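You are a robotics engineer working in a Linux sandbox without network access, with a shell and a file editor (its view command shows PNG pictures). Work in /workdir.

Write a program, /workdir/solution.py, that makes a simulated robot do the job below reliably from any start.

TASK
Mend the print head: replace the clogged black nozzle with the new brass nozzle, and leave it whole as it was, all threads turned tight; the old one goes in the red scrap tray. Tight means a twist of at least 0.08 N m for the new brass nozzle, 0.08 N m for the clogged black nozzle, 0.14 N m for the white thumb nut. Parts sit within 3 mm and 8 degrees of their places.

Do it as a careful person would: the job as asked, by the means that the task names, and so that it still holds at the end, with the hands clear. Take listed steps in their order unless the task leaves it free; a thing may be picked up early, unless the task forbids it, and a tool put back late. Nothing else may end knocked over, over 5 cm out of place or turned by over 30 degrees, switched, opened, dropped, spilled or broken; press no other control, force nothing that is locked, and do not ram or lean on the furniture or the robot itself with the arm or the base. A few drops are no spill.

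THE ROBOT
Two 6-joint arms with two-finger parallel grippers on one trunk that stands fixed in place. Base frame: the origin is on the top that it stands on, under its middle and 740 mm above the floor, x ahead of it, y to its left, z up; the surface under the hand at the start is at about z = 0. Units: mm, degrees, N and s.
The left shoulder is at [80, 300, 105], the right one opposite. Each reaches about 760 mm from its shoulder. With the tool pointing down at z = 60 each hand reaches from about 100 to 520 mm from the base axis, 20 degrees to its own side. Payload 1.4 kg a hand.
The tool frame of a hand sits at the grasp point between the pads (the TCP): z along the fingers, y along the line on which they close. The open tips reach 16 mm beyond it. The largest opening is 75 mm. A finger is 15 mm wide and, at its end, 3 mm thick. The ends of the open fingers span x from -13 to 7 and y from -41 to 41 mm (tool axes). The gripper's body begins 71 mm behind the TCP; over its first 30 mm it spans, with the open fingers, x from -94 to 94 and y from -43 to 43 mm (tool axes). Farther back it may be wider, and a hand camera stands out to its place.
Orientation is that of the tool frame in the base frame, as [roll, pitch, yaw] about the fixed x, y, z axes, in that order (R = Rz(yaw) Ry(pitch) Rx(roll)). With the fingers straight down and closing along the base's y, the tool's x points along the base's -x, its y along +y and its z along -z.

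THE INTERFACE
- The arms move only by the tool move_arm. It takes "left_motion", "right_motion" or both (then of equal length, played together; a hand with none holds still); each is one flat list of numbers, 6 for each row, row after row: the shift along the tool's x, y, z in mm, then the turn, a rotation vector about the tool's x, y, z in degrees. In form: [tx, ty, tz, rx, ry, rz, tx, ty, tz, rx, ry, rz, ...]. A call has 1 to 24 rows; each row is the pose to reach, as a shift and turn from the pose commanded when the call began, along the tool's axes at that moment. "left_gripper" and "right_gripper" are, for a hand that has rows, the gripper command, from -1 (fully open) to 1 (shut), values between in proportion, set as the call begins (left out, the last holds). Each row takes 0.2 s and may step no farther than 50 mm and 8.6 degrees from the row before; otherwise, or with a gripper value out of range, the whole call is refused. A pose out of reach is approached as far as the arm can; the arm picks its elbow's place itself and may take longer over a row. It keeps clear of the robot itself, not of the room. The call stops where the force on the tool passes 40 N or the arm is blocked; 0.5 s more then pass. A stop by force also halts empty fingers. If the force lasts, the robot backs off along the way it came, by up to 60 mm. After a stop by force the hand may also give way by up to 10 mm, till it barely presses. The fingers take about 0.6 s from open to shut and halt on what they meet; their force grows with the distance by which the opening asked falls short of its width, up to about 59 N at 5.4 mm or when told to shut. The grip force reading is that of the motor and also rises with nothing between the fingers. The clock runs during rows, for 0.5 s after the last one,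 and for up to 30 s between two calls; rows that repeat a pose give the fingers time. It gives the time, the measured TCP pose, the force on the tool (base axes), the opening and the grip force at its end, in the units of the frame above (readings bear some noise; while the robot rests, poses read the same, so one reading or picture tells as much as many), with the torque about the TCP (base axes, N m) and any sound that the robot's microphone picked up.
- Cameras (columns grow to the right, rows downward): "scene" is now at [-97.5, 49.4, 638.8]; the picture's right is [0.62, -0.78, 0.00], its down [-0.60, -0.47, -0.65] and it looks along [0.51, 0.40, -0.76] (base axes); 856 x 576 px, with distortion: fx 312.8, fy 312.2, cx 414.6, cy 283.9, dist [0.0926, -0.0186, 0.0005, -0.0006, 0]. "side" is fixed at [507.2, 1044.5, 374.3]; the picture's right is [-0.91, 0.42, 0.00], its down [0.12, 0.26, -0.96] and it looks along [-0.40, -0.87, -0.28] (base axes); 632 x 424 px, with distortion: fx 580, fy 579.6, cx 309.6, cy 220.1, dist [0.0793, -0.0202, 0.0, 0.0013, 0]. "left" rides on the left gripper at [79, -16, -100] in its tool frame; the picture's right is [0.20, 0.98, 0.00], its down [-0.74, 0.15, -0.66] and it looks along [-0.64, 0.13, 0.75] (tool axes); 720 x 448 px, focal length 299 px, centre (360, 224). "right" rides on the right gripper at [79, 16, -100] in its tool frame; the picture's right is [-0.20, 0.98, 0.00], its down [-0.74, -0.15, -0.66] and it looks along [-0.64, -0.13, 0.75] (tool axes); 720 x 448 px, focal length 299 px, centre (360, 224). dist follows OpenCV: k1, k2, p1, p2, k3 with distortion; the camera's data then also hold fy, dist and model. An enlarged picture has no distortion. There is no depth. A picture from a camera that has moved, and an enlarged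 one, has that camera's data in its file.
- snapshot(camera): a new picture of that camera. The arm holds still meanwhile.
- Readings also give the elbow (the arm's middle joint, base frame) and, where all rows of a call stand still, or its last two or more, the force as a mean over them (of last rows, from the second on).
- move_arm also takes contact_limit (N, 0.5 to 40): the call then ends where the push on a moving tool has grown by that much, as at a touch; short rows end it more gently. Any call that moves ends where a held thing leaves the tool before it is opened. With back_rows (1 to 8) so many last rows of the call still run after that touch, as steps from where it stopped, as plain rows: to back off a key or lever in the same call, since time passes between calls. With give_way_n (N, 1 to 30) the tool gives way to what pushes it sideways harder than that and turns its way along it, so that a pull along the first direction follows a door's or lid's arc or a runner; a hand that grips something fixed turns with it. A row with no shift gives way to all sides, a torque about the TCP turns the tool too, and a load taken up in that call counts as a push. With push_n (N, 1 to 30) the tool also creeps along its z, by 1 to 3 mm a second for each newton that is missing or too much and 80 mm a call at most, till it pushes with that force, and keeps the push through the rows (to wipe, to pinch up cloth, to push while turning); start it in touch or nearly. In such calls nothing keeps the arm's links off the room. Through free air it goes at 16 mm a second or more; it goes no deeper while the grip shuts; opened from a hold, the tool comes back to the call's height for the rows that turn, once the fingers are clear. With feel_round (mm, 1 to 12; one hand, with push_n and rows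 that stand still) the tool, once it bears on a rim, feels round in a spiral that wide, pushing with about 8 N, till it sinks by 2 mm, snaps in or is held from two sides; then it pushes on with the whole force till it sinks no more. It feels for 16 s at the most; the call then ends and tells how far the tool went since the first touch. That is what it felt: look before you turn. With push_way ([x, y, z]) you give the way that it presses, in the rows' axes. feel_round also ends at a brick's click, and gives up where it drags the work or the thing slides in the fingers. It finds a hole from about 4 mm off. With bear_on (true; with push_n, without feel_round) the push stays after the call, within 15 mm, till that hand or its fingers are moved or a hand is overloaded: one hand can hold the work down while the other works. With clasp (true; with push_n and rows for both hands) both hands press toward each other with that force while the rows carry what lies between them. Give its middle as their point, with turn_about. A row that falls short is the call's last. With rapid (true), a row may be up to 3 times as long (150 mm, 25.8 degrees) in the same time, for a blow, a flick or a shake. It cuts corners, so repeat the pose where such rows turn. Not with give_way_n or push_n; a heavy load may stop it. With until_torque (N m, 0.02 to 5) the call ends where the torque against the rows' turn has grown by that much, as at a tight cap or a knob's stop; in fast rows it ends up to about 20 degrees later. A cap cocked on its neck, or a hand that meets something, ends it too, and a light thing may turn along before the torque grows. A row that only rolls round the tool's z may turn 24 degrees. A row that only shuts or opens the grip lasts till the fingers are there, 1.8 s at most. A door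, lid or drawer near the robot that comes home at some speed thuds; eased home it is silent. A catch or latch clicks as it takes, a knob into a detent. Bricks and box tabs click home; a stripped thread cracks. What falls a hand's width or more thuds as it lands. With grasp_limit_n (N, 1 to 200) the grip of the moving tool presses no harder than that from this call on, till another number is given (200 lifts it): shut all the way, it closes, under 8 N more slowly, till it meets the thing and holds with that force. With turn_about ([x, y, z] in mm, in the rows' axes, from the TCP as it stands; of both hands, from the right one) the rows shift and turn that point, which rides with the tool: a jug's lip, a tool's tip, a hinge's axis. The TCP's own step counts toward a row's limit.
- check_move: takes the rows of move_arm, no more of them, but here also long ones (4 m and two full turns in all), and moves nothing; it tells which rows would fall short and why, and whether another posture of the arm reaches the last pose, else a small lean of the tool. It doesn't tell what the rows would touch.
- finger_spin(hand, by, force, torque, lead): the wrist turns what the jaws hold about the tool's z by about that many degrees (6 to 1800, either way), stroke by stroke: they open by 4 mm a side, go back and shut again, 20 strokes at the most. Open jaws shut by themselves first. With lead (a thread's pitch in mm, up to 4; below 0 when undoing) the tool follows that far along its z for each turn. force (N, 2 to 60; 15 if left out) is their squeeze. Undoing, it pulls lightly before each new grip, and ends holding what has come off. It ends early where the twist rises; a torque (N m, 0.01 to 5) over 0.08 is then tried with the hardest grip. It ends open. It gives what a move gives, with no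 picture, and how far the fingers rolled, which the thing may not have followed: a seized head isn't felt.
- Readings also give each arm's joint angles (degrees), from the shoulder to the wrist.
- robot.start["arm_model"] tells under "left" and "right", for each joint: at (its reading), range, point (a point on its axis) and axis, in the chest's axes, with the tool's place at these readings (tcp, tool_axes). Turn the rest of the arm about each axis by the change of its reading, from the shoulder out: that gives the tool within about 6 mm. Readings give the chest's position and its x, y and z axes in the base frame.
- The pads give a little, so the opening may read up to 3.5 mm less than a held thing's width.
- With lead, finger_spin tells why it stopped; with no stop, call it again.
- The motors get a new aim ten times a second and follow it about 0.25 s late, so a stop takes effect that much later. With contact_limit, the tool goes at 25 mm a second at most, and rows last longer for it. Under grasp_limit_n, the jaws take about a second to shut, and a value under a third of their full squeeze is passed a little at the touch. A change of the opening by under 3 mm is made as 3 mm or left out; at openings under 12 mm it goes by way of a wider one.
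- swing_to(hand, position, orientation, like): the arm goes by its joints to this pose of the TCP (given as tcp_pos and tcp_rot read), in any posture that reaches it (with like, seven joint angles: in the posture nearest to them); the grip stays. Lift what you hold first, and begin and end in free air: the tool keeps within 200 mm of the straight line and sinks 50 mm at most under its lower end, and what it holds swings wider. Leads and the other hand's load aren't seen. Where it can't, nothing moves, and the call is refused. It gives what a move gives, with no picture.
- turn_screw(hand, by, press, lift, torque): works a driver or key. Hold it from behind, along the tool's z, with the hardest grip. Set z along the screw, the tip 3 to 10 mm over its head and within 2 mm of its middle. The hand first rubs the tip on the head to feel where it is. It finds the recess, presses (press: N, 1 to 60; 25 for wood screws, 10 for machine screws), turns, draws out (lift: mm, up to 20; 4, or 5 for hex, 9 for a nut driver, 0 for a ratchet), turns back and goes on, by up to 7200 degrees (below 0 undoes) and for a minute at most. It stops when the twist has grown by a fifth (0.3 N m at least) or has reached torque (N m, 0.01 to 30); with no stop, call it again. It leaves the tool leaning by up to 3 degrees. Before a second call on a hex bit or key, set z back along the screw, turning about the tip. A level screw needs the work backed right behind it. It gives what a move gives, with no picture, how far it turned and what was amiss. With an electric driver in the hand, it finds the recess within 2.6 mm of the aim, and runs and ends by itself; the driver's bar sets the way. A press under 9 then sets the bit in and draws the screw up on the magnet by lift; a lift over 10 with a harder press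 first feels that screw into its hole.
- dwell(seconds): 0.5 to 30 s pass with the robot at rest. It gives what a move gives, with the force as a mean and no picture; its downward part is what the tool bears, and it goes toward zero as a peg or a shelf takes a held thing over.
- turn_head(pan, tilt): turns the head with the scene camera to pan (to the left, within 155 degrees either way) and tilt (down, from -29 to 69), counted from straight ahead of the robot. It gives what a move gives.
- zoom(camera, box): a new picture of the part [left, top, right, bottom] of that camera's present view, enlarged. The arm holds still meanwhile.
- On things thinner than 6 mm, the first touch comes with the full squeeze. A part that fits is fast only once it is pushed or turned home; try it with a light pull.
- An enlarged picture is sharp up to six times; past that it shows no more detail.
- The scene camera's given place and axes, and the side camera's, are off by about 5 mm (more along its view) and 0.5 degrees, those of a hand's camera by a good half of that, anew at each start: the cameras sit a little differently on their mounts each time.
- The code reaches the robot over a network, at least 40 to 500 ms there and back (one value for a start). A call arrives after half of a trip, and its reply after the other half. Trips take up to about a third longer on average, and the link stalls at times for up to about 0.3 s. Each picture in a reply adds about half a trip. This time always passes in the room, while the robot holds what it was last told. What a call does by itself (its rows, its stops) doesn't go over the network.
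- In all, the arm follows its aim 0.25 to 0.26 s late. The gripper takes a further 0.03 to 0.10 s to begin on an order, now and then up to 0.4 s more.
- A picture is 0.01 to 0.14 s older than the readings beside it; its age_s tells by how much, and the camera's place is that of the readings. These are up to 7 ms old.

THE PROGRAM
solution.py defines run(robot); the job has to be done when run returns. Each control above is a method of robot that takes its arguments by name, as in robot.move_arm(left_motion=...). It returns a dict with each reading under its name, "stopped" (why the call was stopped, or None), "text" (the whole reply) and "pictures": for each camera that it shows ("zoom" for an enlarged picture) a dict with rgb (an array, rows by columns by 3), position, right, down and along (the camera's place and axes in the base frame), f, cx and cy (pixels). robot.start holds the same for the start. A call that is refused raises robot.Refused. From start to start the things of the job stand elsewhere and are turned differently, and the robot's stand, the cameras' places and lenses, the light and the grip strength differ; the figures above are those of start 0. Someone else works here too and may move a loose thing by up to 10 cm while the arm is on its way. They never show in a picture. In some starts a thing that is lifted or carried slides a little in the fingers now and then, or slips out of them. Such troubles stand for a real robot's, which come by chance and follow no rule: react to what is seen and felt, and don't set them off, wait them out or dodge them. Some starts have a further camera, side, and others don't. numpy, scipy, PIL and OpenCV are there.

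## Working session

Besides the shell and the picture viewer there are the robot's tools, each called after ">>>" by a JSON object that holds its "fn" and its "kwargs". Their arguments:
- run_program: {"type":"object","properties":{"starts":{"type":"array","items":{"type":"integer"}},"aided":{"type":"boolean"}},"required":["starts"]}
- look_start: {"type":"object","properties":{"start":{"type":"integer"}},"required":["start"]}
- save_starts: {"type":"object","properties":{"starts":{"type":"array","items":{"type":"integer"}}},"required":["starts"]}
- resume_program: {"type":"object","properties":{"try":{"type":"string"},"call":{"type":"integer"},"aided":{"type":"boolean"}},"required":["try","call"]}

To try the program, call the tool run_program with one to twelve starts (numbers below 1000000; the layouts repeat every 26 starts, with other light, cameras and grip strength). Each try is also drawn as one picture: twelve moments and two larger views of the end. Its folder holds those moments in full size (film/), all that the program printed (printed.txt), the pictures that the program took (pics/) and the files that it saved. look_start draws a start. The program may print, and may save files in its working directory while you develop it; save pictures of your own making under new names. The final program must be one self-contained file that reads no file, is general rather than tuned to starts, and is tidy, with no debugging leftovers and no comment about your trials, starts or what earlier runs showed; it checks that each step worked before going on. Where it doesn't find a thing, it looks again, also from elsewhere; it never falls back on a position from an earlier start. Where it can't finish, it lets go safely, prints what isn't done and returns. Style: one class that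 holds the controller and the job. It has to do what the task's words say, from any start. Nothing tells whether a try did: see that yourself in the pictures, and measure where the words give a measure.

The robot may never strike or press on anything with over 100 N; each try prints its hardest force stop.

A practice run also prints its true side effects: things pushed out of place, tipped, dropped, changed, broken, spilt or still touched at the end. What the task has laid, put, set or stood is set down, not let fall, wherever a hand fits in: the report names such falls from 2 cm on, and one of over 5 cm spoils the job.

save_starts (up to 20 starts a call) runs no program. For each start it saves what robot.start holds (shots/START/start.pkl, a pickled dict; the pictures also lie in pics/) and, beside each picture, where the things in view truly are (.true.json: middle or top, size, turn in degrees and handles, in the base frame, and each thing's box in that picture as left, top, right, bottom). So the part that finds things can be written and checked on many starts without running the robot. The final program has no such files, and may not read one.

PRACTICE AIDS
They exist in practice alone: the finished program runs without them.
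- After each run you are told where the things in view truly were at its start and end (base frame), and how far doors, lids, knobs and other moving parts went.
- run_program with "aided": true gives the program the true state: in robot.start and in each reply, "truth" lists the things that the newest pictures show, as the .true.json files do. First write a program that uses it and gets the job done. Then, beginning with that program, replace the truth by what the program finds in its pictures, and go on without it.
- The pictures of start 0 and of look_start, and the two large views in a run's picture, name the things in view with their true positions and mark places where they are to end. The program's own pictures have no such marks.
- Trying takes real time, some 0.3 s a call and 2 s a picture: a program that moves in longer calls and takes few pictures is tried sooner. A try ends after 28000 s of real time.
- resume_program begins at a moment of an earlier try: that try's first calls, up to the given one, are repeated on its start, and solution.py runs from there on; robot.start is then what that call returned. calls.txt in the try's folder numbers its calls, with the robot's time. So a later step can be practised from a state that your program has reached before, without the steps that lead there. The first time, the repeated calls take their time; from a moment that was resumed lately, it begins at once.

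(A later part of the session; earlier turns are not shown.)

```bash
cd /workdir; cat src/g_job.py
```

```text
    # ------------------------------------------------------------ taking and setting down

    def grips(self, name):
        """Ways to take a part as it now lies, as (cost, tool pose in the part's frame, width)."""
        part, down = PARTS[name], -self.where(name)[2, :3]
        if abs(down[2]) > 0.8:
            return [(12 * abs(tilt), grip_pose(0, level(yaw), UP * np.sign(down[2]), tilt, 14.3 - part.depth), part.width)
                    for yaw in np.arange(90, 450, 10 if THINGS[name].round else 180) * DEG
                    for tilt in np.array([0, 12, -12, 24, -24, 40]) * DEG]
        grips = []
        for side, tilt, lean in product((1, -1), np.arange(-30, 46, 5) * DEG, np.array([0, 15, -15, 30, -30]) * DEG):
            cost, way = 2 * abs(tilt) + 8 * abs(lean), turn(UP * lean) @ unit(down * [1, 1, 0])
            grip = grip_pose(0, side * np.cross(UP, way), way, tilt, 6.3 - 9 * abs(lean))
            grips.append((cost, grip, part.width))
            for end, width in part.stems:
                grip = grip_pose(0, side * np.cross(UP, way), way, tilt, 5.5 - 5 * abs(lean))
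                edge = carry(grip, FINGER_EDGE)
                by_collar, on_stem = ((end * edge[np.abs(edge @ way) < radius, 2]).min() for radius in (8.5, 1))
                if on_stem - by_collar < 3.5:
                    grips.append((cost, shifted(grip, end * UP * (6.5 - by_collar)), width))
        return grips

    def choose_grip(self, name, grips):
        """The best of the grips that there is room for, as (tool pose in the part's frame, width, opening), or None."""
        for width, slack in product(sorted({grip[2] for grip in grips}, reverse=True), (14, 8)):
            choice = self.best([(cost, self.where(name) @ grip, grip) for cost, grip, w in grips if w == width],
                               self.room(width + slack, but=name), HOVER)
            if choice:
                return choice[2], width, width + slack
        return None

    def reach_round(self, name, grip, opening):
        """Brings the open fingers round a part."""
        def goal():
            return self.where(name) @ grip

        self.set_grip(opening)
        self.go_over(goal(), HOVER)
        self.see(name)
        self.line_up(lambda: lifted(goal(), HOVER), lambda: self.see(name), 1.2)
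        up = (lifted(goal(), 1) - goal())[:3, 3]
        for _ in range(3):
            self.sink((self.tool() - goal())[:3, 3] @ up, 2.5, up, contact_limit=12)
            self.see(name)
            miss = (self.tool() - goal())[:3, 3]
            if abs(miss @ up) < 1.2:
                break
        if np.abs(miss).max() > 3:
            raise Mishap(f"the fingers do not get round the {name}")

    def shut_on(self, name, width, force):
        """Shuts the fingers on a part; the loose sock is soft and is only pinched a little."""
        soft = name == "heater sock" and name in self.loose
        self.set_grip(width - 4 if soft else 0, force)
        self.touching = True
        if not -(8 if soft else 3.5) < self.read("grip_width") - width < 1.2:
            raise Mishap(f"the fingers did not shut on the {name}")

    def note_held(self, name):
        """From now on the part goes with the hand; the fingers have drawn it to their middle."""
        T = inverse(self.tool()) @ self.where(name)
        y, z = np.array([0, np.copysign(1, T[1, 1]), 0]), unit(T[:3, 2] * [1, 0, 1])
        self.fitted.pop(name, None)
        self.loose.pop(name, None)
        self.held, self.held_width = name, self.read("grip_width")
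        self.in_hand = self.gripped = pose(T[:3, 3] * [1, 0, 1], np.c_[np.cross(y, z), y, z])

    def release(self, slack=12):
        self.held = None
        self.set_grip(max(self.read("grip_width"), self.held_width) + slack)
        self.touching = False

    def grasp(self, name, grips):
        choice = self.choose_grip(name, grips)
        if choice is None:
            raise Mishap(f"there is no room to grip the {name}")
        self.reach_round(name, choice[0], choice[2])
        self.shut_on(name, choice[1], SQUEEZE)

    def pick_up(self, name, grips):
        self.grasp(name, grips)
        self.note_held(name)
        self.rise()
        self.see_held()

    def spots(self, need):
        """Free places on the table round the print head, as (cost, point), the best first."""
        grid = np.array([(x, y, 0.0) for x in range(-300, 301, 20) for y in range(-120, 161, 20)])
        points = carry(self.head(), grid) * [1, 1, 0]
        reach = np.linalg.norm((points - self.arm.points[0])[:, :2], axis=1)
        free = (reach > 120 + need / 2) & (reach < 430)
        for solids, T in self.things() + [(MAST, np.eye(4))]:
            local = carry(inverse(T), points + 5 * UP)
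            for s in solids:
                free &= (local @ s.fence[:, :3].T + s.fence[:, 3]).max(1) > need
        for point in self.littered:
            free &= np.linalg.norm(points - point, axis=1) > need
        by_mast = np.linalg.norm(points, axis=1) < 170
        cost = np.linalg.norm(grid - STUD / 2, axis=1) / 100 + np.abs(reach - 270) / 100 + 2 * by_mast
        return sorted(zip(cost[free], points[free]), key=lambda spot: spot[0])

    def set_down(self, places, check):
        """Sets the held part down in the best of the places, given as (cost, its pose), if check agrees from above."""
        name, choices = self.held, []
        for (cost, T), spin in product(places, (0, 180) if THINGS[name].round else (0,)):
            tool = shifted(T, UP) @ upright((0, 0, 0), spin * DEG) @ inverse(self.in_hand)
            if tool[2, 2] < -0.6:
                choices.append((cost + 3 * (1 + tool[2, 2]), tool, T))
        choice = self.best(choices, self.room(self.held_width + 12), HOVER)
        if choice is None:
            raise Mishap(f"there is no room to set the {name} down")
        self.go_over(choice[1], HOVER)
        check(choice[2])
        self.see_held()
        self.move(shifted(choice[1], UP * 12), 10)
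        if abs(self.touch_down(self.lowest(choice[2]))) > 9:
            raise Mishap(f"the {name} does not come down on the place meant for it")
        self.loose[name] = pose(self.where(name)[:3, 3] * [1, 1, 0] + choice[2][2, 3] * UP, choice[2][:3, :3])
        self.release()
        self.rise()

    def lowest(self, T):
        """The height of the held part's lowest point, were it at the pose T."""
        return carry(T, np.vstack([s.points for s in SHAPES[self.held]]))[:, 2].min()

    def touch_down(self, floor):
        """Lowers the held part until it goes no further; gives how far over the expected floor that is."""
        self.touching, height = True, self.lowest(self.where(self.held)) - floor
        for depth in (height, *[2.5] * 6):
            self.sink(depth, contact_limit=10)
            before, height = height, self.lowest(self.where(self.held)) - floor
            if before - height < 1:
                break
        self.sink(min((self.aimed() - self.tool())[2, 3] + 1, 0))
        return height

    def park(self, places=None):
        """Sets the held part down on a bare piece of the table."""
        name, radius = self.held, 50 if self.held == "fan duct" else 30

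        def check(place):
            point = carry(place, np.vstack([s.points for s in SHAPES[name]])).mean(0) * [1, 1, 0]
            if not self.is_bare(point, radius):
                self.littered.append(point)
                raise Mishap(f"something lies where the {name} is to be set down")

        self.set_down(places or [(cost + 4 * k, upright(spot, yaw * DEG) @ resting(name, tilt))
                                 for cost, spot in self.spots(radius + 15)[:25] for yaw in range(0, 360, 20)
                                 for k, tilt in enumerate(THINGS[name].tilts[:2])], check)
        if not self.see_loose(name, 6):
            self.locate(name)

    def scrap(self):
        """Sets the held nozzle down in the tray."""
        def check(place):
            if not self.see_loose("tray", 8) or np.linalg.norm((self.loose["tray"] - place)[:2, 3]) > 12:
                self.locate("tray")
                raise Mishap("the tray has been moved")

        name = self.held
        self.set_down([(cost, self.loose["tray"] @ upright(4 * UP, yaw * DEG) @ resting(name, tilt))
                       for yaw in range(0, 360, 15) for cost, tilt in ((0, 90), (0, 40), (2, 25), (6, 0))], check)
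        self.locate(name)

    def in_tray(self, name):
        return name in self.loose and (np.abs(inverse(self.loose["tray"]) @ self.loose[name])[:3, 3] < (52, 37, 25)).all()

    # ------------------------------------------------------------ threads

    def over_seat(self, name, roll, rise=0.0):
        """The tool pose that grips a part on the print head from above, with the last joint at roll."""
        return self.rolled(self.where(name)[:3, 3] + UP * (PARTS[name].depth + rise), roll)

    def roll_range(self, name):
        """The widest range through which the open hand can roll round a part on the print head."""
        gap, rolls = self.room(PARTS[name].width + 13, but=name), np.linspace(-ROLL, ROLL, 22)
        free = [self.leeway(q) > 0.5 and gap(q) > -1
                for roll in rolls for q in [posture(self.arm, self.over_seat(name, roll))]]
        runs = [[roll for roll, _ in run] for ok, run in groupby(zip(rolls, free), lambda pair: pair[1]) if ok]
        run = max(runs, key=len, default=[])
        if len(run) < 4:
            raise Mishap(f"there is no room to turn the {name}")
        return run[0], run[-1]

    def start_turning(self, name, roll):
        self.reach_round(name, inverse(self.where(name)) @ self.over_seat(name, roll), PARTS[name].width + 13)

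    def stroke(self, name, first, last, force):
        """Grips a part on its thread at one roll of the hand and turns it to the other; gives the twist at the end."""
        self.set_grip(PARTS[name].width + 13)
        self.touching = False
        self.move(self.over_seat(name, first), turning=16, rapid=True)
        self.see(name)
        self.move(self.over_seat(name, first))
        self.shut_on(name, PARTS[name].width, force)
        rise = PITCH * (last - first) / (2 * np.pi)
        self.move(self.over_seat(name, last, rise), turning=12, rapid=True)
        self.fitted[name] = float(np.clip(self.fitted[name] + rise, 0, PARTS[name].inside))
        return self.read("torque")[2]

    def comes_away(self, name):
        """Pulls lightly at the gripped part, and further if it gives; tells whether it came."""
        start = self.tool()[2, 3]
        for pulls, least in ((1, 1.5), (2, 5.0)):
            self.sink(-4.5, 2)
            if self.tool()[2, 3] - start < least:
                self.sink(4.5 * pulls, 4)
                return False
        self.fitted[name] += self.tool()[2, 3] - start
        return True

    def unscrew(self, name):
        low, high = self.roll_range(name)
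        self.start_turning(name, low)
        for turns in np.arange(0, 12, (high - low) / (2 * np.pi)):
            self.stroke(name, low, high, 45 if turns < 5 or self.fitted[name] > 1.5 else 60)
            if (self.fitted[name] > 2.5 or turns > 4) and self.comes_away(name):
                return
        raise Mishap(f"the {name} does not come off its thread")

    def tighten(self, name):
        """Turns a part down until the fingers slide round it with more than the twist that it needs."""
        part, (low, high) = PARTS[name], self.roll_range(name)
        self.start_turning(name, high)
        self.move(self.over_seat(name, low), turning=12, rapid=True)
        free, squeeze, proofs, weak = [self.read("torque")[2]], SQUEEZE, 0, 0
        for _ in range(int(14 * 2 * np.pi / (high - low))):
            twist = self.stroke(name, min(low + 40 * DEG, high) if proofs else high, low, squeeze)
            if self.fitted[name] > 1.2:
                free.append(twist)
            elif twist - np.median(free) > 1.2 * part.tight:
                proofs += 1
            else:
                proofs, weak = 0, weak + (high - low) / (2 * np.pi)
                squeeze = SQUEEZE + (0 if weak < 3 else 12)
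            if proofs == 2:
                self.held_width = part.width
                self.release(13)
                return self.rise()
        raise Mishap(f"the {name} does not come tight")

    # ------------------------------------------------------------ taking off and putting on

    def take_off(self, name):
        part = PARTS[name]
        if part.tight:
            self.unscrew(name)
        else:
            self.grasp(name, self.grips(name))
        self.note_held(name)
        for _ in range(3):
            short = part.clear + 8 - (self.where(name) - self.seat(name))[2, 3]
            if short < 4:
                break
            self.sink(-short, 2.5)
        else:
            raise Mishap(f"the {name} does not come off")
        self.touching = False
        self.see_held()

    def fitting(self, name, in_hand):
        """The pose at its seat in which a part so held is best put on the print head, or None."""
        part = PARTS[name]
        height = 4 if part.tight else 1
        spins = [upright((0, 0, 0), yaw * DEG) for yaw in range(0, 360, 10 if THINGS[name].round else 360)]
        choice = self.best([(0, self.seat(name, height) @ spin @ inverse(in_hand), spin) for spin in spins],
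                           self.room(part.width + 8, but=name, load=False), part.clear + 8 - height)
        return choice and choice[2:]

    def fitting_grips(self, name):
        """The grips with which a part can be put on the print head; a lying one is taken at a slant from its top."""
        grips = [grip for grip in self.grips(name) if grip[2] == PARTS[name].width and grip[1][2, 2] < -0.55]
        if abs(self.where(name)[2, 2]) <= 0.8:
            grips = [(cost / 2 + 8 * abs(grip[2, 2] + 0.65), grip, width) for cost, grip, width in grips if grip[2, 0] > 0 and cost < 4]
        fits = {}
        for _, grip, _ in grips:
            key = tuple(grip[2, :3].round(2)) if THINGS[name].round else grip.tobytes()
            if key not in fits:
                fits[key] = self.fitting(name, inverse(grip))
        return [grip for grip in grips if fits[tuple(grip[1][2, :3].round(2)) if THINGS[name].round else grip[1].tobytes()]]

    def lay_out(self, name):
        """Lays the held part down where it can be taken so as to be put on, even if it rolls a little."""
        grip = resting(name, 90) @ grip_pose(0, np.array([0, -1.0, 0]), np.array([1.0, 0, 0]), 40 * DEG, 6.3)
        gap, places = self.room(PARTS[name].width + 20, load=False), []
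        for (cost, spot), yaw in product(self.spots(40)[:60], np.arange(-90, 91, 30) * DEG):
            way = heading(spot - self.arm.points[0]) + yaw
            if all(self.best([(0, upright(spot, way + error) @ grip)], gap, HOVER) for error in (-0.15, 0.15)):
                places.append((cost + abs(yaw) / 2, upright(spot, way) @ resting(name, 90)))
        self.park(places)

    def fetch(self, name):
        """Takes up a part so that it can be put on; one that lies awkwardly is first laid out better."""
        for _ in range(4):
            if self.held and self.held_width > 12 and is_upright(self.in_hand) and self.fitting(name, self.in_hand):
                return
            if self.held:
                self.lay_out(name) if PARTS[name] is NOZZLE else self.park()
            grips = self.fitting_grips(name)
            self.pick_up(name, grips if self.choose_grip(name, grips) else self.grips(name))
        raise Mishap(f"the {name} cannot be taken so that it can be put on")

    def put_on(self, name):
        part, spin = PARTS[name], self.fitting(name, self.in_hand)[0]

        def over(height):
            return self.seat(name, height) @ spin @ inverse(self.in_hand)

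        def look():
            self.see_held(self.see_head())
            return (self.where(name) - self.seat(name))[2, 3]

        self.go(over(part.clear + 12))
        look()
        for _ in range(5):
            self.line_up(lambda: over(part.clear + 3), look, 0.6)
            self.touching = True
            before, height = np.inf, part.clear + 3
            while part.inside <= height < before - 1.5:
                self.sink(height - part.entry + 2.5, contact_limit=13)
                before, height = height, look()
            if height < part.inside:
                self.fitted[name] = height
                self.release(10)
                self.rise()
                return self.see(name)
            self.sink(height - part.clear - 5, 3)
            self.touching = False
        raise Mishap(f"the {name} does not go on")

    def press_home(self, name):
        """Presses the sock down with the fingertips until it snaps home or bears a firm push."""
        self.set_grip(14)
        roll = np.clip(self.q[5], *self.roll_range(name))
        self.go(self.over_seat(name, roll, 14.3 + 10))
        self.see(name)
        self.line_up(lambda: self.over_seat(name, roll, 14.3 + 3), lambda: self.see(name), 1)
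        self.touching, idle = True, self.read("force")[2]
        for depth in (6, *[2.5] * 10):
            if not self.sink(depth) or "snap" in self.reading["text"] or self.read("force")[2] - idle > 33:
                break
        self.sink((self.aimed() - self.tool())[2, 3], 4)
        self.rise()

    # ------------------------------------------------------------ the job

    def remove(self, name):
        if name in self.fitted:
            self.take_off(name)
        if name != "old nozzle":
            return self.held and self.park()
        if not self.in_tray(name):
            if not self.held:
                self.pick_up(name, self.grips(name))
            self.scrap()
        if not self.in_tray(name):
            raise Mishap(f"the {name} is not in the tray")

    def install(self, name):
        part = PARTS[name]
        if self.fitted.get(name, np.inf) > part.inside:
            self.fetch(name)
            self.put_on(name)
        if part.tight:
            self.tighten(name)
        elif name == "heater sock":
            self.press_home(name)
        self.see(name)
        if abs(self.fitted[name]) > 2:
            raise Mishap(f"the {name} does not sit in its place")

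    def recover(self, name):
        """Brings the hand back into free air after a mishap and finds out where the part has got to."""
        if not self.held and self.touching:
            self.held_width = PARTS[name].width
            self.release()
        self.rise()
        if self.held:
            return
        last = self.where(name)
        if np.linalg.norm((last - self.seat(name))[:2, 3]) < 30 and last[2, 3] > 60:
            self.set_grip(60)
            self.look_at(self.seat(name)[:3, 3], 150)
            self.loose.pop(name, None)
            self.fitted[name] = np.clip(self.fitted.get(name, 3), 0, PARTS[name].inside)
            if self.see_fitted(name, 4, 0.4):
                return
            del self.fitted[name]
        self.fitted.pop(name, None)
        self.loose[name] = last
        self.set_grip(75)
        self.locate(name)

    def attempt(self, step, name):
        """Does a step, putting things right and trying again after a mishap."""
        for tries in range(1, 9):
            try:
                if tries > 1:
                    self.recover(name)
                return step(name)
            except (Mishap, self.robot.Refused) as mishap:
                print(f"Try {tries}: {mishap}.")
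        raise Mishap(f"the {name} is not dealt with")

    def withdraw(self):
        """Takes the hand well away from everything."""
        self.rise()
        gap = self.room()
        choice = self.best([(cost, pointing_down(spot + 150 * UP, heading(self.arm.points[0] - spot)))
                            for cost, spot in self.spots(60)], lambda q: gap(q) - 60)
        if choice:
            self.go(choice[1])

    def mend(self):
        self.survey()
        for name in ("thumb nut", "fan duct", "heater sock", "old nozzle"):
            self.attempt(self.remove, name)
        for name in ("new nozzle", "heater sock", "fan duct", "thumb nut"):
            self.attempt(self.install, name)
        self.withdraw()
```

```bash
cd /workdir; cat src/a_geometry.py src/b_solids.py src/d_arm.py
```

```text
from itertools import groupby, product
from types import SimpleNamespace as Bag

import cv2
import numpy as np
from scipy.spatial import ConvexHull
from scipy.spatial.transform import Rotation

DEG = np.pi / 180
UP = np.array([0.0, 0.0, 1.0])


# ---------------------------------------------------------------- poses (4 x 4, mm)

def unit(v):
    return v / np.maximum(np.linalg.norm(v, axis=-1, keepdims=True), 1e-12)


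def turn(vector):
    return Rotation.from_rotvec(vector).as_matrix()


def pose(position=(0, 0, 0), axes=np.eye(3)):
    T = np.eye(4)
    T[:3, :3], T[:3, 3] = axes, position
    return T


def upright(position, yaw=0.0):
    return pose(position, turn(UP * yaw))


def inverse(T):
    return pose(-T[:3, :3].T @ T[:3, 3], T[:3, :3].T)


def carry(T, points):
    return np.asarray(points, float) @ T[:3, :3].T + T[:3, 3]


def nudge(T, step):
    """T shifted by step[:3] and turned by step[3:] in its own axes."""
    return T @ pose(step[:3], turn(step[3:]))


def offset(A, B):
    """The step that nudges A to B."""
    D = inverse(A) @ B
    return np.r_[D[:3, 3], Rotation.from_matrix(D[:3, :3]).as_rotvec()]


def shifted(T, shift):
    return pose(T[:3, 3] + shift, T[:3, :3])


def heading(v):
    return np.arctan2(v[1], v[0])


def level(angle):
    return np.array([np.cos(angle), np.sin(angle), 0.0])


def angle_between(a, b):
    return np.arccos(np.clip(unit(a) @ unit(b), -1, 1))


def pointing_down(position, yaw):
    """Tool pose with the fingers straight down and the camera towards yaw."""
    return pose(position, np.c_[level(yaw), level(yaw - np.pi / 2), -UP])


def lifted(tool, height):
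    """The tool pose raised as steeply as it can be without moving across its fingers."""
    return shifted(tool, height * unit(UP - tool[:3, 1] * tool[2, 1]))


def grip_pose(point, closing, down, tilt, overlap):
    """The tool pose that closes on point, with its camera side tilted down and its tips overlap past the point."""
    lowest = max(x * np.sin(tilt) + z * np.cos(tilt) for x, z in ((6.4, 13), (-5.8, 14.3)))
    axes = np.c_[np.cross(closing, down), closing, down] @ turn([0, -tilt, 0])
    return pose(point - axes @ [0.3, 0, (lowest - overlap) / np.cos(tilt)], axes)


def flattened(T):
    """The upright pose on the table under T."""
    return upright(T[:3, 3] * [1, 1, 0], heading(T[:3, 0]))


def spread(mm, degrees):
    """Covariance of a pose from its deviations along and about its own axes."""
    return np.diag(np.r_[np.ones(3) * mm, np.ones(3) * degrees * DEG] ** 2 + 1e-10)


def within(cov, T):
    """A covariance given in the outer axes, in the axes of the pose T."""
    R = np.kron(np.eye(2), T[:3, :3])
    return R.T @ cov @ R

# ---------------------------------------------------------------- shapes of the things

GREY, BLACK, WHITE, STEEL = (120, 118, 115), (40, 39, 38), (185, 182, 178), (112, 112, 116)
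ORANGE, BLUE, RED, GREEN = (200, 88, 35), (30, 75, 150), (140, 25, 25), (45, 115, 62)
BRASS, ALLOY, SOOT = (165, 120, 30), (165, 165, 165), (42, 35, 30)


def solid(points, colour, weight=1.0):
    """A convex body; weight tells how much its edges count in a picture."""
    hull = ConvexHull(np.asarray(points, float))
    normals = hull.equations[:, :3]
    edges = [[*hull.points[np.delete(corners, k)], normals[i], normals[j]]
             for i, (corners, near) in enumerate(zip(hull.simplices, hull.neighbors))
             for k, j in enumerate(near) if j > i and normals[i] @ normals[j] < 0.99999]
    centre, planes = hull.points.mean(0), np.unique(hull.equations.round(6) + 0.0, axis=0)
    sides = np.vstack([unit(np.array([v for v in product((-1.0, 0, 1), repeat=3) if any(v)])),
                       planes[:8 if len(planes) <= 8 else 0, :3]])
    return Bag(points=hull.points, planes=planes, fence=np.c_[sides, -(hull.points @ sides.T).max(0)],
               edges=np.array(edges), tone=np.log(np.array(colour) + 10.0), weight=weight,
               centre=centre, radius=np.linalg.norm(hull.points - centre, axis=1).max())


def box(x, y, z, colour, weight=1.0, chamfer=0.0):
    cuts = chamfer * (1 - np.eye(3))
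    return solid([(x[i] + c[0] * (1 - 2 * i), y[j] + c[1] * (1 - 2 * j), z[k] + c[2] * (1 - 2 * k))
                  for i in (0, 1) for j in (0, 1) for k in (0, 1) for c in cuts], colour, weight)


def lathe(profile, colour, at=(0, 0), weight=1.0, sides=36):
    a = np.arange(sides) * 2 * np.pi / sides
    return solid(np.vstack([np.c_[at[0] + r * np.cos(a), at[1] + r * np.sin(a), np.full(sides, z)]
                            for r, z in profile]), colour, weight)


def rod(radius, z, colour, at=(0, 0), weight=1.0, sides=36):
    return lathe([(radius, z[0]), (radius, z[1])], colour, at, weight, sides)


def fingers(opening):
    """The two fingers in the tool's frame."""
    pad = [(x, y + thick, z) for thick in (0, 2)
           for x, y, z in ((4.8, -0.3, 13), (-6, -0.3, 13), (4.8, 1.5, -36), (-47.5, 1.5, -36))]
    tip = [(x, y, z) for x, z in ((5.15, 14.3), (6.4, 13), (-5.8, 14.3)) for y in (0.2, 2.55)]
    knee = [(x, y, -12.4) for x in (6.4, -28.2) for y in (0.8, 7)]
    root = [(x, y, -36) for x in (6.4, -46.8) for y in (1.4, 16.6)]
    foot = [(x, y, -70) for x in (6.4, -95) for y in (-2, 26)]
    return [solid([(x, side * (opening / 2 + y), z) for x, y, z in points], BLACK, weight)
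            for side in (-1, 1)
            for points, weight in ((pad, 1), (tip + knee, 1), (knee + root, 1), (root + foot, 0))]


FINGER_EDGE = np.vstack([np.linspace(a, b, 40) for a, b in (
    ((6.4, 0, -12.4), (6.4, 0, 13)), ((5.15, 0, 14.3), (-5.8, 0, 14.3)), ((-5.8, 0, 14.3), (-28.2, 0, -12.4)))])

# The print head's frame lies on the table under the nozzle, with x towards the stud.
STUD = np.array([42.0, 0.0, 0.0])
HEAD = [box((-54.3, 82), (-40.9, 40.9), (0, 9.8), STEEL, 0.7),
        box((-27.2, 54.8), (-22.8, 22.8), (7.4, 42.4), BLACK, chamfer=2.4),
        box((-35.3, -27.5), (-21.8, 21.8), (9.8, 30.4), STEEL),
        box((55.1, 62.7), (-21.8, 21.8), (9.8, 30.4), STEEL),
        box((31, 53), (-17, 17), (40, 82), BLACK, chamfer=1.5),
        lathe([(3.05, 82), (3.05, 105.6), (2, 107)], ALLOY, STUD, 2, 24),
        *[lathe([(2.05, 82), (2.05, 87), (1.1, 88)], ALLOY, (42, y), 1, 16) for y in (-12, 12)],
        rod(11, (42.4, 64), RED, weight=0), rod(13, (64, 65.5), ALLOY),
        lathe([(10, 65.5), (10, 79.3), (9.3, 80)], ALLOY),
        *[rod(3.2, (9.8, 11), STEEL, (x, y), 2, 16) for x in (-48, 76) for y in (-34, 34)]]

# Each part's frame lies at the middle of the place where it is gripped.
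NUT = [rod(11, (-4.3, 4.5), GREY), rod(6, (-8.5, -4.3), GREY, weight=0.5), rod(3.15, (-8.55, 4.55), (60, 58, 55), sides=20)]
DUCT = [rod(19, (4, 8), ORANGE, (-42, 0)), rod(8.5, (7, 8.05), (30, 40, 70), (-42, 0)),
        box((-25.1, -11.6), (-12.9, 12.9), (-4.2, 8), ORANGE),
        box((-10.9, 10.9), (-16.9, 16.9), (-8, 8), ORANGE),
        *[rod(r, (7, 8.05), (70, 35, 20), (0, y), sides=16) for r, y in ((2.4, -12), (3.5, 0), (2.4, 12))],
        *[solid(carry(upright((-42, 0, 0), a * DEG),
                      [(x, y, z) for x in (11.4, 14.9) for y in (-3.25, 3.25) for z in (7, 8.05)]), BLACK)
          for a in (120.5, 180, 239.5)]]
SOCK = [rod(14, (-19, 8), BLUE), rod(4.4, (7, 8.05), (15, 20, 35), sides=20), rod(11, (-19.05, -18), (15, 20, 35))]
NEW_NOZZLE, OLD_NOZZLE = ([lathe([(8.5, -5), (9.1, -4.4), (9.1, 4.4), (8.5, 5)], colour),
                           lathe([(2.2, -16), (3, -15), (3, -5)], colour, sides=20),
                           lathe([(3.9, 5), (3.9, 13), (0.6, 17)], colour, sides=20)] for colour in (BRASS, SOOT))

TRAY = [box((-52, 52), (-37, 37), (0, 3.5), RED),
        *[box(x, (-40, 40), (0, 28), RED) for x in ((-55, -52), (52, 55))],
        *[box((-52, 52), y, (0, 28), RED) for y in ((-40, -37), (37, 40))]]
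STAND = [box((-28, 28), (-22, 22), (0, 3), GREEN), box((-13, 13), (-13, 13), (3, 16.5), GREEN),
         rod(3.5, (15, 16.55), (15, 35, 20), sides=16)]
LEAFLET = [solid([(x, y, z) for x in (-210, 210) for y, z in ((-97, 0), (97, 0), (60, 265))], WHITE)]
# The leaflet's face in squares of 20 mm, row by row from the top: 0 is black and 9 is bare paper.
LEAFLET_PRINT = np.array([list(map(int, row)) for row in """
    867687777999999999999 898897787889997899999 799997898568984689878 998788979999699996699 982178988999589997599
    831148854888448995489 997568533685336863368 888877766688767887679 567646777778866575679 677656772238877777778
    777677772318842222227 785577730006842233427 667787310013642122327 644487654223753333337 655477777766777777788""".split()])
MAST = [rod(48, (0, 45), GREY), rod(36, (45, 105), BLACK),
        solid([(x + dx, dy, z) for x, z in ((0, 100), (-150, 520)) for dx in (-24, 24) for dy in (-22, 22)], BLACK)]


def moved(body, T):
    edges = np.concatenate([carry(T, body.edges[:, :2]), body.edges[:, 2:] @ T[:3, :3].T], 1)
    return Bag(**{**vars(body), "points": carry(T, body.points), "centre": carry(T, body.centre),
                  "planes": body.planes @ inverse(T), "fence": body.fence @ inverse(T), "edges": edges})

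# ---------------------------------------------------------------- the arm's kinematics (radians)

JOINTS = [0, 1, 3, 4, 5, 6]


def arm_model(start, hand):
    """The six joints that move, signed so that the first and the last count anticlockwise from above."""
    model = start["arm_model"][hand]
    chest = pose(start["chest position"], np.array(start["chest axes"]).T)
    tool = chest @ pose(model["tcp"], Rotation.from_matrix(np.array(model["tool_axes"]).T).as_matrix())
    ways = unit(np.array(model["axis"])[JOINTS] @ chest[:3, :3].T)
    signs = np.sign([ways[0, 2], 1, 1, 1, 1, -ways[5] @ tool[:3, 2]])
    return Bag(zero=np.array(model["at"])[JOINTS] * signs * DEG, signs=signs, tool=tool,
               limits=np.sort(np.array(model["range"])[JOINTS].T * signs * DEG, axis=0),
               points=carry(chest, np.array(model["point"])[JOINTS]), ways=ways * signs[:, None])


def links(arm, q):
    """How each link lies at the joint angles q, compared with the model's posture."""
    T, frames = np.eye(4), []
    for R, point in zip(turn(arm.ways * (q - arm.zero)[:, None]), arm.points):
        T = T @ pose(point - R @ point, R)
        frames.append(T)
    return np.array(frames)


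def forward(arm, q):
    return links(arm, q)[-1] @ arm.tool


def joints_for(arm, target, q):
    """The joint angles near q that put the tool at target, or None; limits are not applied."""
    for _ in range(40):
        frames = links(arm, q)
        T = frames[-1] @ arm.tool
        miss = np.r_[target[:3, 3] - T[:3, 3], 200 * T[:3, :3] @ offset(T, target)[3:]]
        if np.abs(miss).max() < 0.01:
            return q
        ways = np.einsum("kij,kj->ki", frames[:, :3, :3], arm.ways)
        points = np.einsum("kij,kj->ki", frames[:, :3, :3], arm.points) + frames[:, :3, 3]
        J = np.c_[np.cross(ways, T[:3, 3] - points), 200 * ways].T
        step = np.linalg.solve(J.T @ J + 4 * np.eye(6), J.T @ miss)
        q = q + step * min(1, 0.5 / np.abs(step).max())
    return None


def posture(arm, target):
    """The joint angles that put the tool at target with the elbow up, or None; limits are not applied."""
    q = np.array([heading(target[:3, 3] - arm.points[0]), 10 * DEG, 90 * DEG, 80 * DEG, 90 * DEG, 0.0])
    q[5] = -offset(forward(arm, q), target)[5]
    q = joints_for(arm, target, q)
    if q is not None:
        q[5] = (q[5] + np.pi) % (2 * np.pi) - np.pi
    return q


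def hand_balls(opening, camera):
    """Balls (x, y, z, radius) that fill the hand, in the tool's frame, roomier away from the tips."""
    balls = [(x, y, -92, 27) for x in (-75, -44, -12) for y in (-20, 20)]
    balls += [(-44, 0, -130, 36), (-44, 0, -170, 42), (*camera, 16), (*camera * [0.65, 0.6, 1.05], 13),
              (*camera * [0.3, 0.2, 1.1], 13)]
    for z in (12.2, 9, 5, 0, -6, -13, -21, -30, -40, -52, -63):
        back, r = (np.interp(z, (-70, -36, -12.4, 14.3), v) for v in ((-95, -47, -28, -6), (13.5, 8.8, 4, 1.8)))
        balls += [(x, side * (opening / 2 + r), z, r) for x in np.linspace(back + r, 6.4 - r, 5) for side in (-1, 1)]
    balls = np.array(balls, float)
    balls[:, 3] += 0.04 * (12 - balls[:, 2])
    return balls


def arm_balls(arm, frames):
    """Balls that fill an arm from its foot to its wrist; the first two are the foot, the next five the upper arm."""
    foot, shoulder, elbow, wrist, motor, _ = np.einsum("kij,kj->ki", frames[:, :3, :3], arm.points) + frames[:, :3, 3]
    return np.array([(*foot[:2], 30, 42), (*shoulder, 50),
                     *[(*shoulder + t * (elbow - shoulder), 45) for t in (0.2, 0.4, 0.6, 0.8, 1)],
                     *[(*elbow + t * (wrist - elbow), 48) for t in (0.2, 0.4, 0.6, 0.8, 1)],
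                     (*motor, 48), (*motor + 45 * frames[4, :3, :3] @ arm.ways[4], 42)])


def robot_balls(arm, q, opening, camera):
    """The balls of a hand, then those of its arm, in the base frame."""
    frames, hand = links(arm, q), hand_balls(opening, camera)
    return np.vstack([np.c_[carry(frames[-1] @ arm.tool, hand[:, :3]), hand[:, 3]], arm_balls(arm, frames)])


def ball_gap(a, b):
    return (np.linalg.norm(a[:, None, :3] - b[:, :3], axis=2) - a[:, 3:] - b[:, 3]).min()
```

```bash
cd /workdir; cat src/c_vision.py src/f_find.py
```

```text
# ---------------------------------------------------------------- fitting shapes to pictures

def camera_pose(picture):
    axes = np.c_[picture["right"], picture["down"], picture["along"]]
    return pose(picture["position"], Rotation.from_matrix(axes).as_matrix())


def pixels(picture, points):
    """Where points in the camera's frame show."""
    x = points[..., :2] / np.maximum(points[..., 2:], 1.0)
    if "dist" in picture:
        r = np.minimum((x * x).sum(-1, keepdims=True), 4.0)
        x = x * (1 + picture["dist"][0] * r + picture["dist"][1] * r * r)
    return x * [picture["f"], picture.get("fy", picture["f"])] + [picture["cx"], picture["cy"]]


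def first_hits(things, rays):
    """Depth, normal and tone where rays meet things, given as (solids, pose in the camera)."""
    depth, normal = np.full(len(rays), np.inf), np.zeros((len(rays), 3))
    tone = np.tile(np.log(np.array(GREY) + 10.0), (len(rays), 1))
    for solids, T in things:
        eye, ways = inverse(T)[:3, 3], rays @ T[:3, :3]
        for s in solids:
            centre = s.centre - eye
            near = np.flatnonzero(centre @ centre - (ways @ centre) ** 2 < s.radius ** 2)
            if len(near):
                slope = ways[near] @ s.planes[:, :3].T + 1e-12
                t = -(s.planes[:, :3] @ eye + s.planes[:, 3]) / slope
                entries = np.where(slope < 0, t, -np.inf)
                entry = entries.max(1)
                hit = (entry > 0) & (entry < np.minimum(np.where(slope >= 0, t, np.inf).min(1), depth[near]))
                i = near[hit]
                depth[i], tone[i] = entry[hit], s.tone
                normal[i] = s.planes[entries[hit].argmax(1), :3] @ T[:3, :3].T
    return depth, normal, tone


def outline(picture, solids, T, others=(), count=1400):
    """Points on the visible edges of the solids, with the change of colour expected across each."""
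    eye, solids_used = inverse(T)[:3, 3], [s for s in solids if s.weight > 0]
    a, b, n1, n2 = np.concatenate([s.edges for s in solids_used]).transpose(1, 0, 2)
    owner = np.concatenate([np.full(len(s.edges), k) for k, s in enumerate(solids) if s.weight > 0])
    front1, front2 = ((eye - a) * n1).sum(1) > 0, ((eye - a) * n2).sum(1) > 0
    shows = (front1 != front2) | (front1 & ((n1 * n2).sum(1) < 0.8))
    run = np.r_[0, np.cumsum(np.linalg.norm(b - a, axis=1) * shows)]
    at = (np.arange(count) + 0.5) * run[-1] / count
    i = np.searchsorted(run, at) - 1
    points = a[i] + (b - a)[i] * ((at - run[i]) / np.diff(run)[i])[:, None]
    X = carry(T, points)
    uv, ray, distance = pixels(picture, X), unit(X), np.linalg.norm(X, axis=1)
    along = unit(b - a)[i] @ T[:3, :3].T
    across = unit(np.cross(along, ray))
    gap = across * np.maximum(1.5 / picture["f"], 0.25 / distance)[:, None]
    things = [(solids, T), *others]
    (d0, _, _), (d1, m1, t1), (d2, m2, t2) = (first_hits(things, unit(ray + k * gap)) for k in (0, 1, -1))
    step = t1 - t2
    seamless = (np.abs(step).sum(1) < 1e-6) & ((m1 * m2).sum(1) > 0.9) & (np.maximum(d1, d2) < distance + 1)
    keep = ((X[:, 2] > 20) & (uv > 4).all(1) & (uv < np.array(picture["rgb"].shape[1::-1]) - 5).all(1)
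            & (d0 > distance - 0.3) & (np.minimum(d1, d2) > distance - 4) & ~seamless
            & (np.abs((along * ray).sum(1)) < 0.97))
    tangent, normal = unit(pixels(picture, X + 0.1 * along) - uv), pixels(picture, X + 0.1 * across) - uv
    normal = unit(normal - tangent * (normal * tangent).sum(1, keepdims=True))
    step = step - 0.5 * step.mean(1, keepdims=True)
    contrast = np.linalg.norm(step, axis=1)
    signed = contrast > 0.25
    weight = np.array([s.weight for s in solids])[owner[i]] * np.where(signed, 1, 0.6)
    return Bag(points=points[keep], normal=normal[keep], signed=signed[keep], contrast=contrast[keep],
               way=np.where(signed[:, None], unit(step), 3 ** -0.5)[keep], weight=weight[keep],
               owner=owner[i][keep])


def tones(picture, blur):
    """Logarithmic colours, in which brightness counts half as much as hue."""
    if ("tones", blur) not in picture:
        tone = np.log(cv2.GaussianBlur(picture["rgb"].astype(np.float32), (0, 0), blur) + 10)
        picture["tones", blur] = tone - 0.5 * tone.mean(2, keepdims=True)
    return picture["tones", blur]


def sample(image, uv):
    return cv2.remap(image, (uv - 0.5).astype(np.float32), None, cv2.INTER_LINEAR,
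                     borderMode=cv2.BORDER_REPLICATE)


def edge_motion(picture, edges, T):
    """The edge points' pixels, and how far each moves along its normal when T is nudged."""
    X = carry(T, edges.points)
    uv = pixels(picture, X)
    G = np.stack([((pixels(picture, X + 0.05 * T[:3, k]) - uv) * edges.normal).sum(1) / 0.05
                  for k in range(3)], 1)
    return uv, np.c_[G, np.cross(edges.points, G)]


def nearest_edges(picture, edges, uv, reach):
    """How far along its normal each point finds a matching edge, and how clear that is."""
    blur, steps = 1.0 if reach < 8 else 2.0, np.arange(-reach - 2, reach + 3)
    line = uv[:, None] + steps[:, None] * edges.normal[:, None]
    aside = 1.5 * blur * edges.normal[:, None, ::-1] * [-1, 1]
    tone = sum(sample(tones(picture, blur), line + k * aside) for k in (-1, 0, 1)) / 3
    g = ((tone[:, 2:] - tone[:, :-2]) * edges.way[:, None]).sum(2) * 1.25 * np.hypot(blur, 1)
    g = np.where(edges.signed[:, None], np.maximum(g, 0), np.abs(g))
    middle, steps, full = g[:, 1:-1], steps[2:-2], np.where(edges.signed, 0.25 * edges.contrast, 0.05)
    peak = (middle >= g[:, :-2]) & (middle > g[:, 2:])
    k = (peak * middle / (middle + full[:, None]) * np.exp(-0.5 * (steps / (0.6 * reach)) ** 2)).argmax(1)
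    i = np.arange(len(k))
    a, b, c = g[i, k], g[i, k + 1], g[i, k + 2]
    miss = steps[k] + np.clip(0.5 * (a - c) / np.minimum(a - 2 * b + c, -1e-9), -0.5, 0.5)
    return miss, peak[i, k] * b ** 2 / (b ** 2 + full ** 2)


def refine(picture, solids, T, guess, cov, others=(), reaches=(10, 6, 4, 3, 3), count=1400):
    """Pulls the pose T onto the picture's edges; score is the share of the edges that are found."""
    prior = np.linalg.inv(cov)
    for n, reach in enumerate(reaches):
        if n % 2 == 0:
            edges = outline(picture, solids, T, others, count)
        if len(edges.points) < 30:
            return Bag(pose=T, info=np.zeros((6, 6)), score=0.0, edges=edges, found=np.zeros(len(edges.points)))
        uv, J = edge_motion(picture, edges, T)
        miss, clear = nearest_edges(picture, edges, uv, reach)
        step, scale = np.zeros(6), max(0.35 * reach, 0.8)
        for _ in range(5):
            w = edges.weight * clear / (1 + ((miss - J @ step) / scale) ** 2) ** 2
            w = w * min(1, 60 / len(miss)) / scale ** 2
            info = (J.T * w) @ J
            step = np.linalg.solve(info + prior, (J.T * w) @ miss - prior @ offset(guess, T))
        T = nudge(T, step)
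    found = clear * np.exp(-0.5 * ((miss - J @ step) / 1.5) ** 2)
    return Bag(pose=T, info=info, score=found @ edges.weight / edges.weight.sum(), edges=edges, found=found)


def search(picture, solids, guess, cov, others=(), seed=0, tries=1500):
    """Coarse to fine random search among the poses that cov allows."""
    random, mean, width, prior = np.random.default_rng(seed), np.zeros(6), cov, np.linalg.inv(cov)
    for _ in range(8):
        edges = outline(picture, solids, nudge(guess, mean), others, 400)
        if len(edges.points) < 10:
            break
        J = edge_motion(picture, edges, nudge(guess, mean))[1]
        doubt = np.sqrt(((J @ width) * J).sum(1).mean())
        if doubt < 2:
            break
        blur = float(np.clip(2 ** np.round(np.log2(doubt / 4)), 1, 8))
        steps = mean + random.standard_normal((tries, 6)) @ np.linalg.cholesky(width).T
        steps[0] = mean
        uv = pixels(picture, carry(guess, edges.points @ turn(steps[:, 3:]).transpose(0, 2, 1) + steps[:, None, :3]))
        tone, aside = tones(picture, blur), 1.2 * blur * edges.normal
        g = ((sample(tone, uv + aside) - sample(tone, uv - aside)) * edges.way).sum(2)
        g = np.where(edges.signed, g, 0.4 * np.abs(g)) / (np.abs(g) + np.where(edges.signed, 0.5 * edges.contrast, 0.15))
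        score = g @ edges.weight / edges.weight.sum() - 0.002 * ((steps @ prior) * steps).sum(1)
        best = steps[np.argsort(-score)[:tries // 30]]
        share = np.linspace(2, 0.2, len(best)) / (1.1 * len(best))
        mean = share @ best
        width = 1.3 * ((best - mean).T * share) @ (best - mean) + 0.05 * width
    return nudge(guess, mean)


def track(picture, solids, guess, cov, others=()):
    """The best fit of the solids near the guessed pose (in the camera's frame)."""
    starts = [guess] + [search(picture, solids, guess, cov, others, seed) for seed in (0, 1)]
    return max((refine(picture, solids, T, guess, cov, others) for T in starts), key=lambda fit: fit.score)


def recognise(picture, solids, guesses, others=()):
    """The best fit of the solids from rough guesses, given as (pose, covariance, how likely it is)."""
    small = {**{key: picture[key] / 4 for key in ("f", "cx", "cy")},
             "rgb": cv2.resize(picture["rgb"], None, fx=0.25, fy=0.25, interpolation=cv2.INTER_AREA)}
    rough = [(refine(small, solids, T, T, cov, others, (9, 6, 4, 3), 300), cov, odds) for T, cov, odds in guesses]
    rough.sort(key=lambda guess: -guess[0].score * guess[2] * min(1, len(guess[0].found) / 80))
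    fits = []
    for start, cov, odds in rough[:4]:
        fits.append(track(picture, solids, start.pose, cov / 4, others))
        fits[-1].score *= odds * min(1, len(fits[-1].found) / 350)
    return max(fits, key=lambda fit: fit.score)


def blobs(picture, colour):
    """Patches of about this colour, as (ray in the camera's frame, solid angle, how well the colour matches)."""
    tone, size = tones(picture, 0.8), picture["rgb"].shape[1::-1]
    ground = {"rgb": cv2.resize(cv2.medianBlur(picture["rgb"][::8, ::8].copy(), 31), size)}
    want = np.log((np.array(colour) + 10.0) / (np.array(GREY) + 10.0))
    tone = tone - tones(ground, 4)
    if np.ptp(want) > 0.5:
        want, tone = want - want.mean(), tone - tone.mean(2, keepdims=True)
    else:
        want = want / 2
    along = tone @ unit(want)
    match = (along - 1.5 * np.linalg.norm(tone - along[..., None] * unit(want), axis=2)) / np.linalg.norm(want)
    _, labels, stats, centres = cv2.connectedComponentsWithStats((match > 0.3).astype(np.uint8))
    found = []
    for k in np.flatnonzero(stats[1:, 4] >= 6) + 1:
        ray = np.array([0.0, 0.0, 1.0])
        for _ in range(6):
            ray[:2] += (centres[k] + 0.5 - pixels(picture, 100 * ray)) / picture["f"] * 0.9
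        found.append((unit(ray), stats[k, 4] / picture["f"] ** 2 * unit(ray)[2] ** 3, match[labels == k].mean()))
    return found


def unhidden(picture, balls):
    """A mask of the pixels that none of the balls (in the base frame) can hide."""
    mask, X = np.ones(picture["rgb"].shape[:2], np.float32), carry(inverse(camera_pose(picture)), balls[:, :3])
    for x, (u, v), radius in zip(X, pixels(picture, X), balls[:, 3]):
        if x[2] > radius + 15:
            cv2.circle(mask, (int(u), int(v)), int(picture["f"] * radius / x[2] / unit(x)[2] ** 0.5), 0, -1)
    mask[[0, -1]] = mask[:, [0, -1]] = 0
    return mask


def find_leaflet(pictures, head, balls):
    """Searches behind the print head for the leaflet's print; gives its pose and the weight of the evidence."""
    across, up = np.meshgrid(np.arange(-200, 201, 20), np.arange(290, 0, -20))
    face, ink = np.c_[across.ravel(), -97 + 0.51 * up.ravel(), 0.86 * up.ravel()], LEAFLET_PRINT.ravel()

    def evidence(places):
        turns = head[:3, :3] @ turn(places[:, 2:] * UP)
        points = face @ turns.transpose(0, 2, 1) + carry(head, places * [1, 1, 0])[:, None]
        total = 0
        for picture in pictures:
            X = carry(inverse(camera_pose(picture)), points)
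            uv, blur = pixels(picture, X), 6 * picture["f"] / max(np.linalg.norm(X.mean((0, 1))), 200)
            facing = ((picture["position"] - points[:, 0]) * (turns @ [0, -0.86, 0.51])).sum(1) > 20
            w = sample(unhidden(picture, balls), uv) * (X[..., 2] > 50) * facing[:, None] + 1e-6
            grey = sample(cv2.GaussianBlur(picture["rgb"].mean(2).astype(np.float32), (0, 0), blur), uv)
            a, b = (v - (w * v).sum(1, keepdims=True) / w.sum(1, keepdims=True) for v in (grey, ink))
            match = (w * a * b).sum(1) / np.sqrt((w * (a * a + 20)).sum(1) * (w * b * b).sum(1))
            total = total + w.sum(1) * np.maximum(match, 0) ** 4
        return total

    places = np.array(list(product(range(-200, 251, 14), range(130, 381, 14), np.arange(-30, 31, 5) * DEG)))
    for step in (5, 2):
        best = places[np.argsort(-evidence(places))[:6]]
        places = (best[:, None] + np.array(list(product(range(-2, 3), repeat=3))) * [step, step, step / 200]).reshape(-1, 3)
    weights = evidence(places)
    x, y, yaw = places[weights.argmax()]
    return head @ upright((x, y, 0), yaw), weights.max()

    # ------------------------------------------------------------ finding things

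    def overviews(self):
        """Pictures of the table from the cameras as they stand, and then with the robot's head turned."""
        for camera in sorted(self.start["pictures"], key=lambda camera: camera != "scene"):
            yield camera, self.snapshot(camera)
        for tilt, pan in product((60, 40), (0, 45, -45, 90, -90)):
            self.call("turn_head", pan=pan, tilt=tilt)
            yield "scene", self.snapshot("scene")

    def patches(self, name, view, eye, height):
        """Rays on which a picture shows a patch like the thing at that height within reach, the likeliest first."""
        rated = []
        for ray, size, match in blobs(view, THINGS[name].colour):
            ray = eye[:3, :3] @ ray
            distance = (eye[2, 3] - height) / max(-ray[2], 1e-3)
            if np.linalg.norm(eye[:2, 3] + distance * ray[:2] - [100, 0]) < 800:
                rated.append((abs(np.log(size * distance ** 2 / THINGS[name].area)) - 2 * min(match, 1), ray))
        return [ray for cost, ray in sorted(rated, key=lambda rating: rating[0]) if cost < 1]

    def find_head(self):
        """Finds the print head by its orange fan duct."""
        for camera, view in self.overviews():
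            eye = camera_pose(view)
            for ray in self.patches("fan duct", view, eye, 95)[:5]:
                point = eye[:3, 3] + ray * (95 - eye[2, 3]) / ray[2]
                picture = self.zoom(camera, view, carry(inverse(eye), [point, point * [1, 1, 0]]), 75)
                fit = recognise(picture, self.head_solids(), [
                    (inverse(camera_pose(picture)) @ upright(point * [1, 1, 0], yaw) @ pose((-17, 0, 0)),
                     spread((10, 10, 6), (1, 1, 8)), 1) for yaw in np.arange(0, 360, 15) * DEG])
                self.note_fit(picture, fit)
                if fit.score > 0.45:
                    head = camera_pose(picture) @ fit.pose
                    return flattened(shifted(head, ray * head[2, 3] / -ray[2]))
        raise Mishap("the print head is not found")

    def see_leaflet(self, views):
        """Finds the leaflet in these pictures, or else in further ones."""
        balls = np.vstack([self.idle, robot_balls(self.arm, self.q, 75, self.mount()[:3, 3])])
        for _, view in self.overviews():
            views = views + [view]
            leaflet, evidence = find_leaflet(views, self.head(), balls)
            if evidence > 60:
                self.loose["leaflet"] = leaflet
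                return

    def look_at(self, point, height, side=None):
        """Takes the hand to where its camera has the point in view, from the given side if it can."""
        side = heading(self.tool()[:3, 0]) if side is None else side
        choices = []
        for yaw, lean in product(np.arange(0, 360, 15) * DEG, np.array([0, 12, 24, -15]) * DEG):
            T = pointing_down(point, yaw) @ pose(axes=turn([0, -lean, 0]))
            back = unit(T[:3, :3] @ self.mount()[:3, 3]) + 0.2 * UP
            choices.append((3 * angle_between(level(yaw), level(side)) + 4 * abs(lean),
                            shifted(T, back * (height - point[2]) / back[2])))
        gap = self.room()
        choice = self.best(choices, lambda q: gap(q) - 15)
        if choice:
            self.go(choice[1])
        return bool(choice)

    def calibrate(self):
        """Learns the errors of the arm and its camera by looking at the fingers and the print head."""
        self.set_grip(75)
        self.see_fingers()
        for side in np.array([0, 70, -70]) * DEG:
            middle = carry(self.head(), (15, 0, 70))
            self.look_at(middle, 155, heading(self.arm.points[0] - middle) + side)
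            self.see_head()

    def landing(self, eye, ray, height, but):
        """The point on a ray that lies this high over the table or over a top that stands on it."""
        low = pose(eye - height * UP)
        depth, normal, _ = first_hits([(solids, inverse(low) @ T) for solids, T in self.things(but)], ray[None])
        return eye + ray * (depth[0] if normal[0, 2] > 0.9 else low[2, 3] / -ray[2])

    def hints(self, name, view, eye):
        """Rays on which a picture may show a loose thing, leaving out those that end on the leaflet."""
        leaflet = [(LEAFLET, shifted(T, -eye[:3, 3])) for other, T in self.loose.items() if other == "leaflet"]
        return [ray for ray in self.patches(name, view, eye, 12)
                if eye[2, 3] + ray[2] * first_hits(leaflet, ray[None])[0][0] < 30]

    def spot(self, name, last):
        """Searches the hand camera's view for a loose thing, however it lies; tells whether it is found."""
        eye, thing = self.eye(), THINGS[name]
        rays = self.hints(name, self.snapshot(self.hand), eye)[:4]
        if last is not None and angle_between(last - eye[:3, 3], eye[:3, 2]) < 35 * DEG:
            rays.insert(1, unit(last * [1, 1, 0] + 12 * UP - eye[:3, 3]))
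        for ray in rays:
            size, guesses = np.sqrt(thing.area), []
            for tilt in thing.tilts:
                rest = resting(name, tilt)
                place = self.landing(eye[:3, 3], ray, max(rest[2, 3], 12), name) - max(rest[2, 3], 12) * UP
                for yaw in range(0, 360, 360 if thing.round and tilt % 180 == 0 else 20):
                    T = upright(place, yaw * DEG) @ rest
                    guesses.append((inverse(eye) @ T, self.doubt(name, T, (size / 6, size / 6, 2), (4, 4, 12)),
                                    0.85 if tilt == 180 else 1))
            picture = self.picture(place + 12 * UP, 22 + 0.7 * size)
            fit = recognise(picture, thing.shape, guesses, self.in_view(name))
            self.note_fit(picture, fit)
            if fit.score > 0.39:
                self.loose[name] = self.settled(name, eye @ fit.pose)
                return True
        return False

    def settled(self, name, T):
        """A pose seen by the hand camera, slid along the line of sight until the thing rests on something."""
        eye = self.eye()[:3, 3]
        for up in (resting(name, tilt)[2, :3] for tilt in THINGS[name].tilts):
            if angle_between(up, T[2, :3]) < 6 * DEG:
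                T = T @ pose(axes=turn(np.cross(up, T[2, :3])))
        height = -(np.vstack([s.points for s in SHAPES[name]]) @ T[2, :3]).min()
        return pose(self.landing(eye, unit(T[:3, 3] - eye), height, name), T[:3, :3])

    def is_bare(self, point, radius):
        """Whether the hand camera sees plain table round the point."""
        across = np.arange(-radius, radius + 1, 2.0)
        grid = np.dstack(np.meshgrid(across, across, 0))
        picture = self.picture(point + grid[::len(across) - 1, ::len(across) - 1].reshape(-1, 3), 5)
        X = carry(inverse(self.eye()), point + grid)
        free = np.isinf(first_hits(self.in_view(), unit(X).reshape(-1, 3))[0]).reshape(X.shape[:2])
        free = (cv2.erode(free.astype(np.uint8), np.ones((7, 7))) > 0) & (np.linalg.norm(grid, axis=2) < radius)
        change = np.linalg.norm(np.concatenate(np.gradient(sample(tones(picture, 2), pixels(picture, X)), axis=(0, 1)), 2), axis=2)
        self.note_bare(picture, change[free])
        return (change[free] > 0.12).sum() < 12

    def note_bare(self, picture, change):
        pass

    def places_to_look(self, name, last):
        """Where a thing was last, where the robot's head sees its colour, and then the table all over."""
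        if last is not None:
            yield last, None
        view = self.snapshot("scene")
        for ray in self.hints(name, view, camera_pose(view))[:2]:
            yield self.landing(np.array(view["position"]), ray, 10, name), None
        sweep = [(0, -70), (180, -60), (180, 90), (0, 90), (-200, 90), (-200, -60), (-330, 20), (330, 20)]
        for side, (x, y) in product((None, 90, -90), sweep):
            point = carry(self.head(), (x, y, 10))
            yield point, side and heading(self.arm.points[0] - point) + side * DEG

    def locate(self, name):
        """Finds a loose thing, looking from elsewhere if the hand camera does not show it from here."""
        last = self.loose.pop(name)[:3, 3] if name in self.loose else None
        if self.spot(name, last):
            return
        for point, side in self.places_to_look(name, last):
            if self.look_at(point, 140, side) and self.spot(name, last):
                return
        raise Mishap(f"the {name} is not found")

    def survey(self):
        self.choose_hand(self.find_head())
        self.see_leaflet([self.start["pictures"][hand] for hand in ("left", "right")])
        self.calibrate()
        for name in ("new nozzle", "stand", "tray"):
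            self.locate(name)
```

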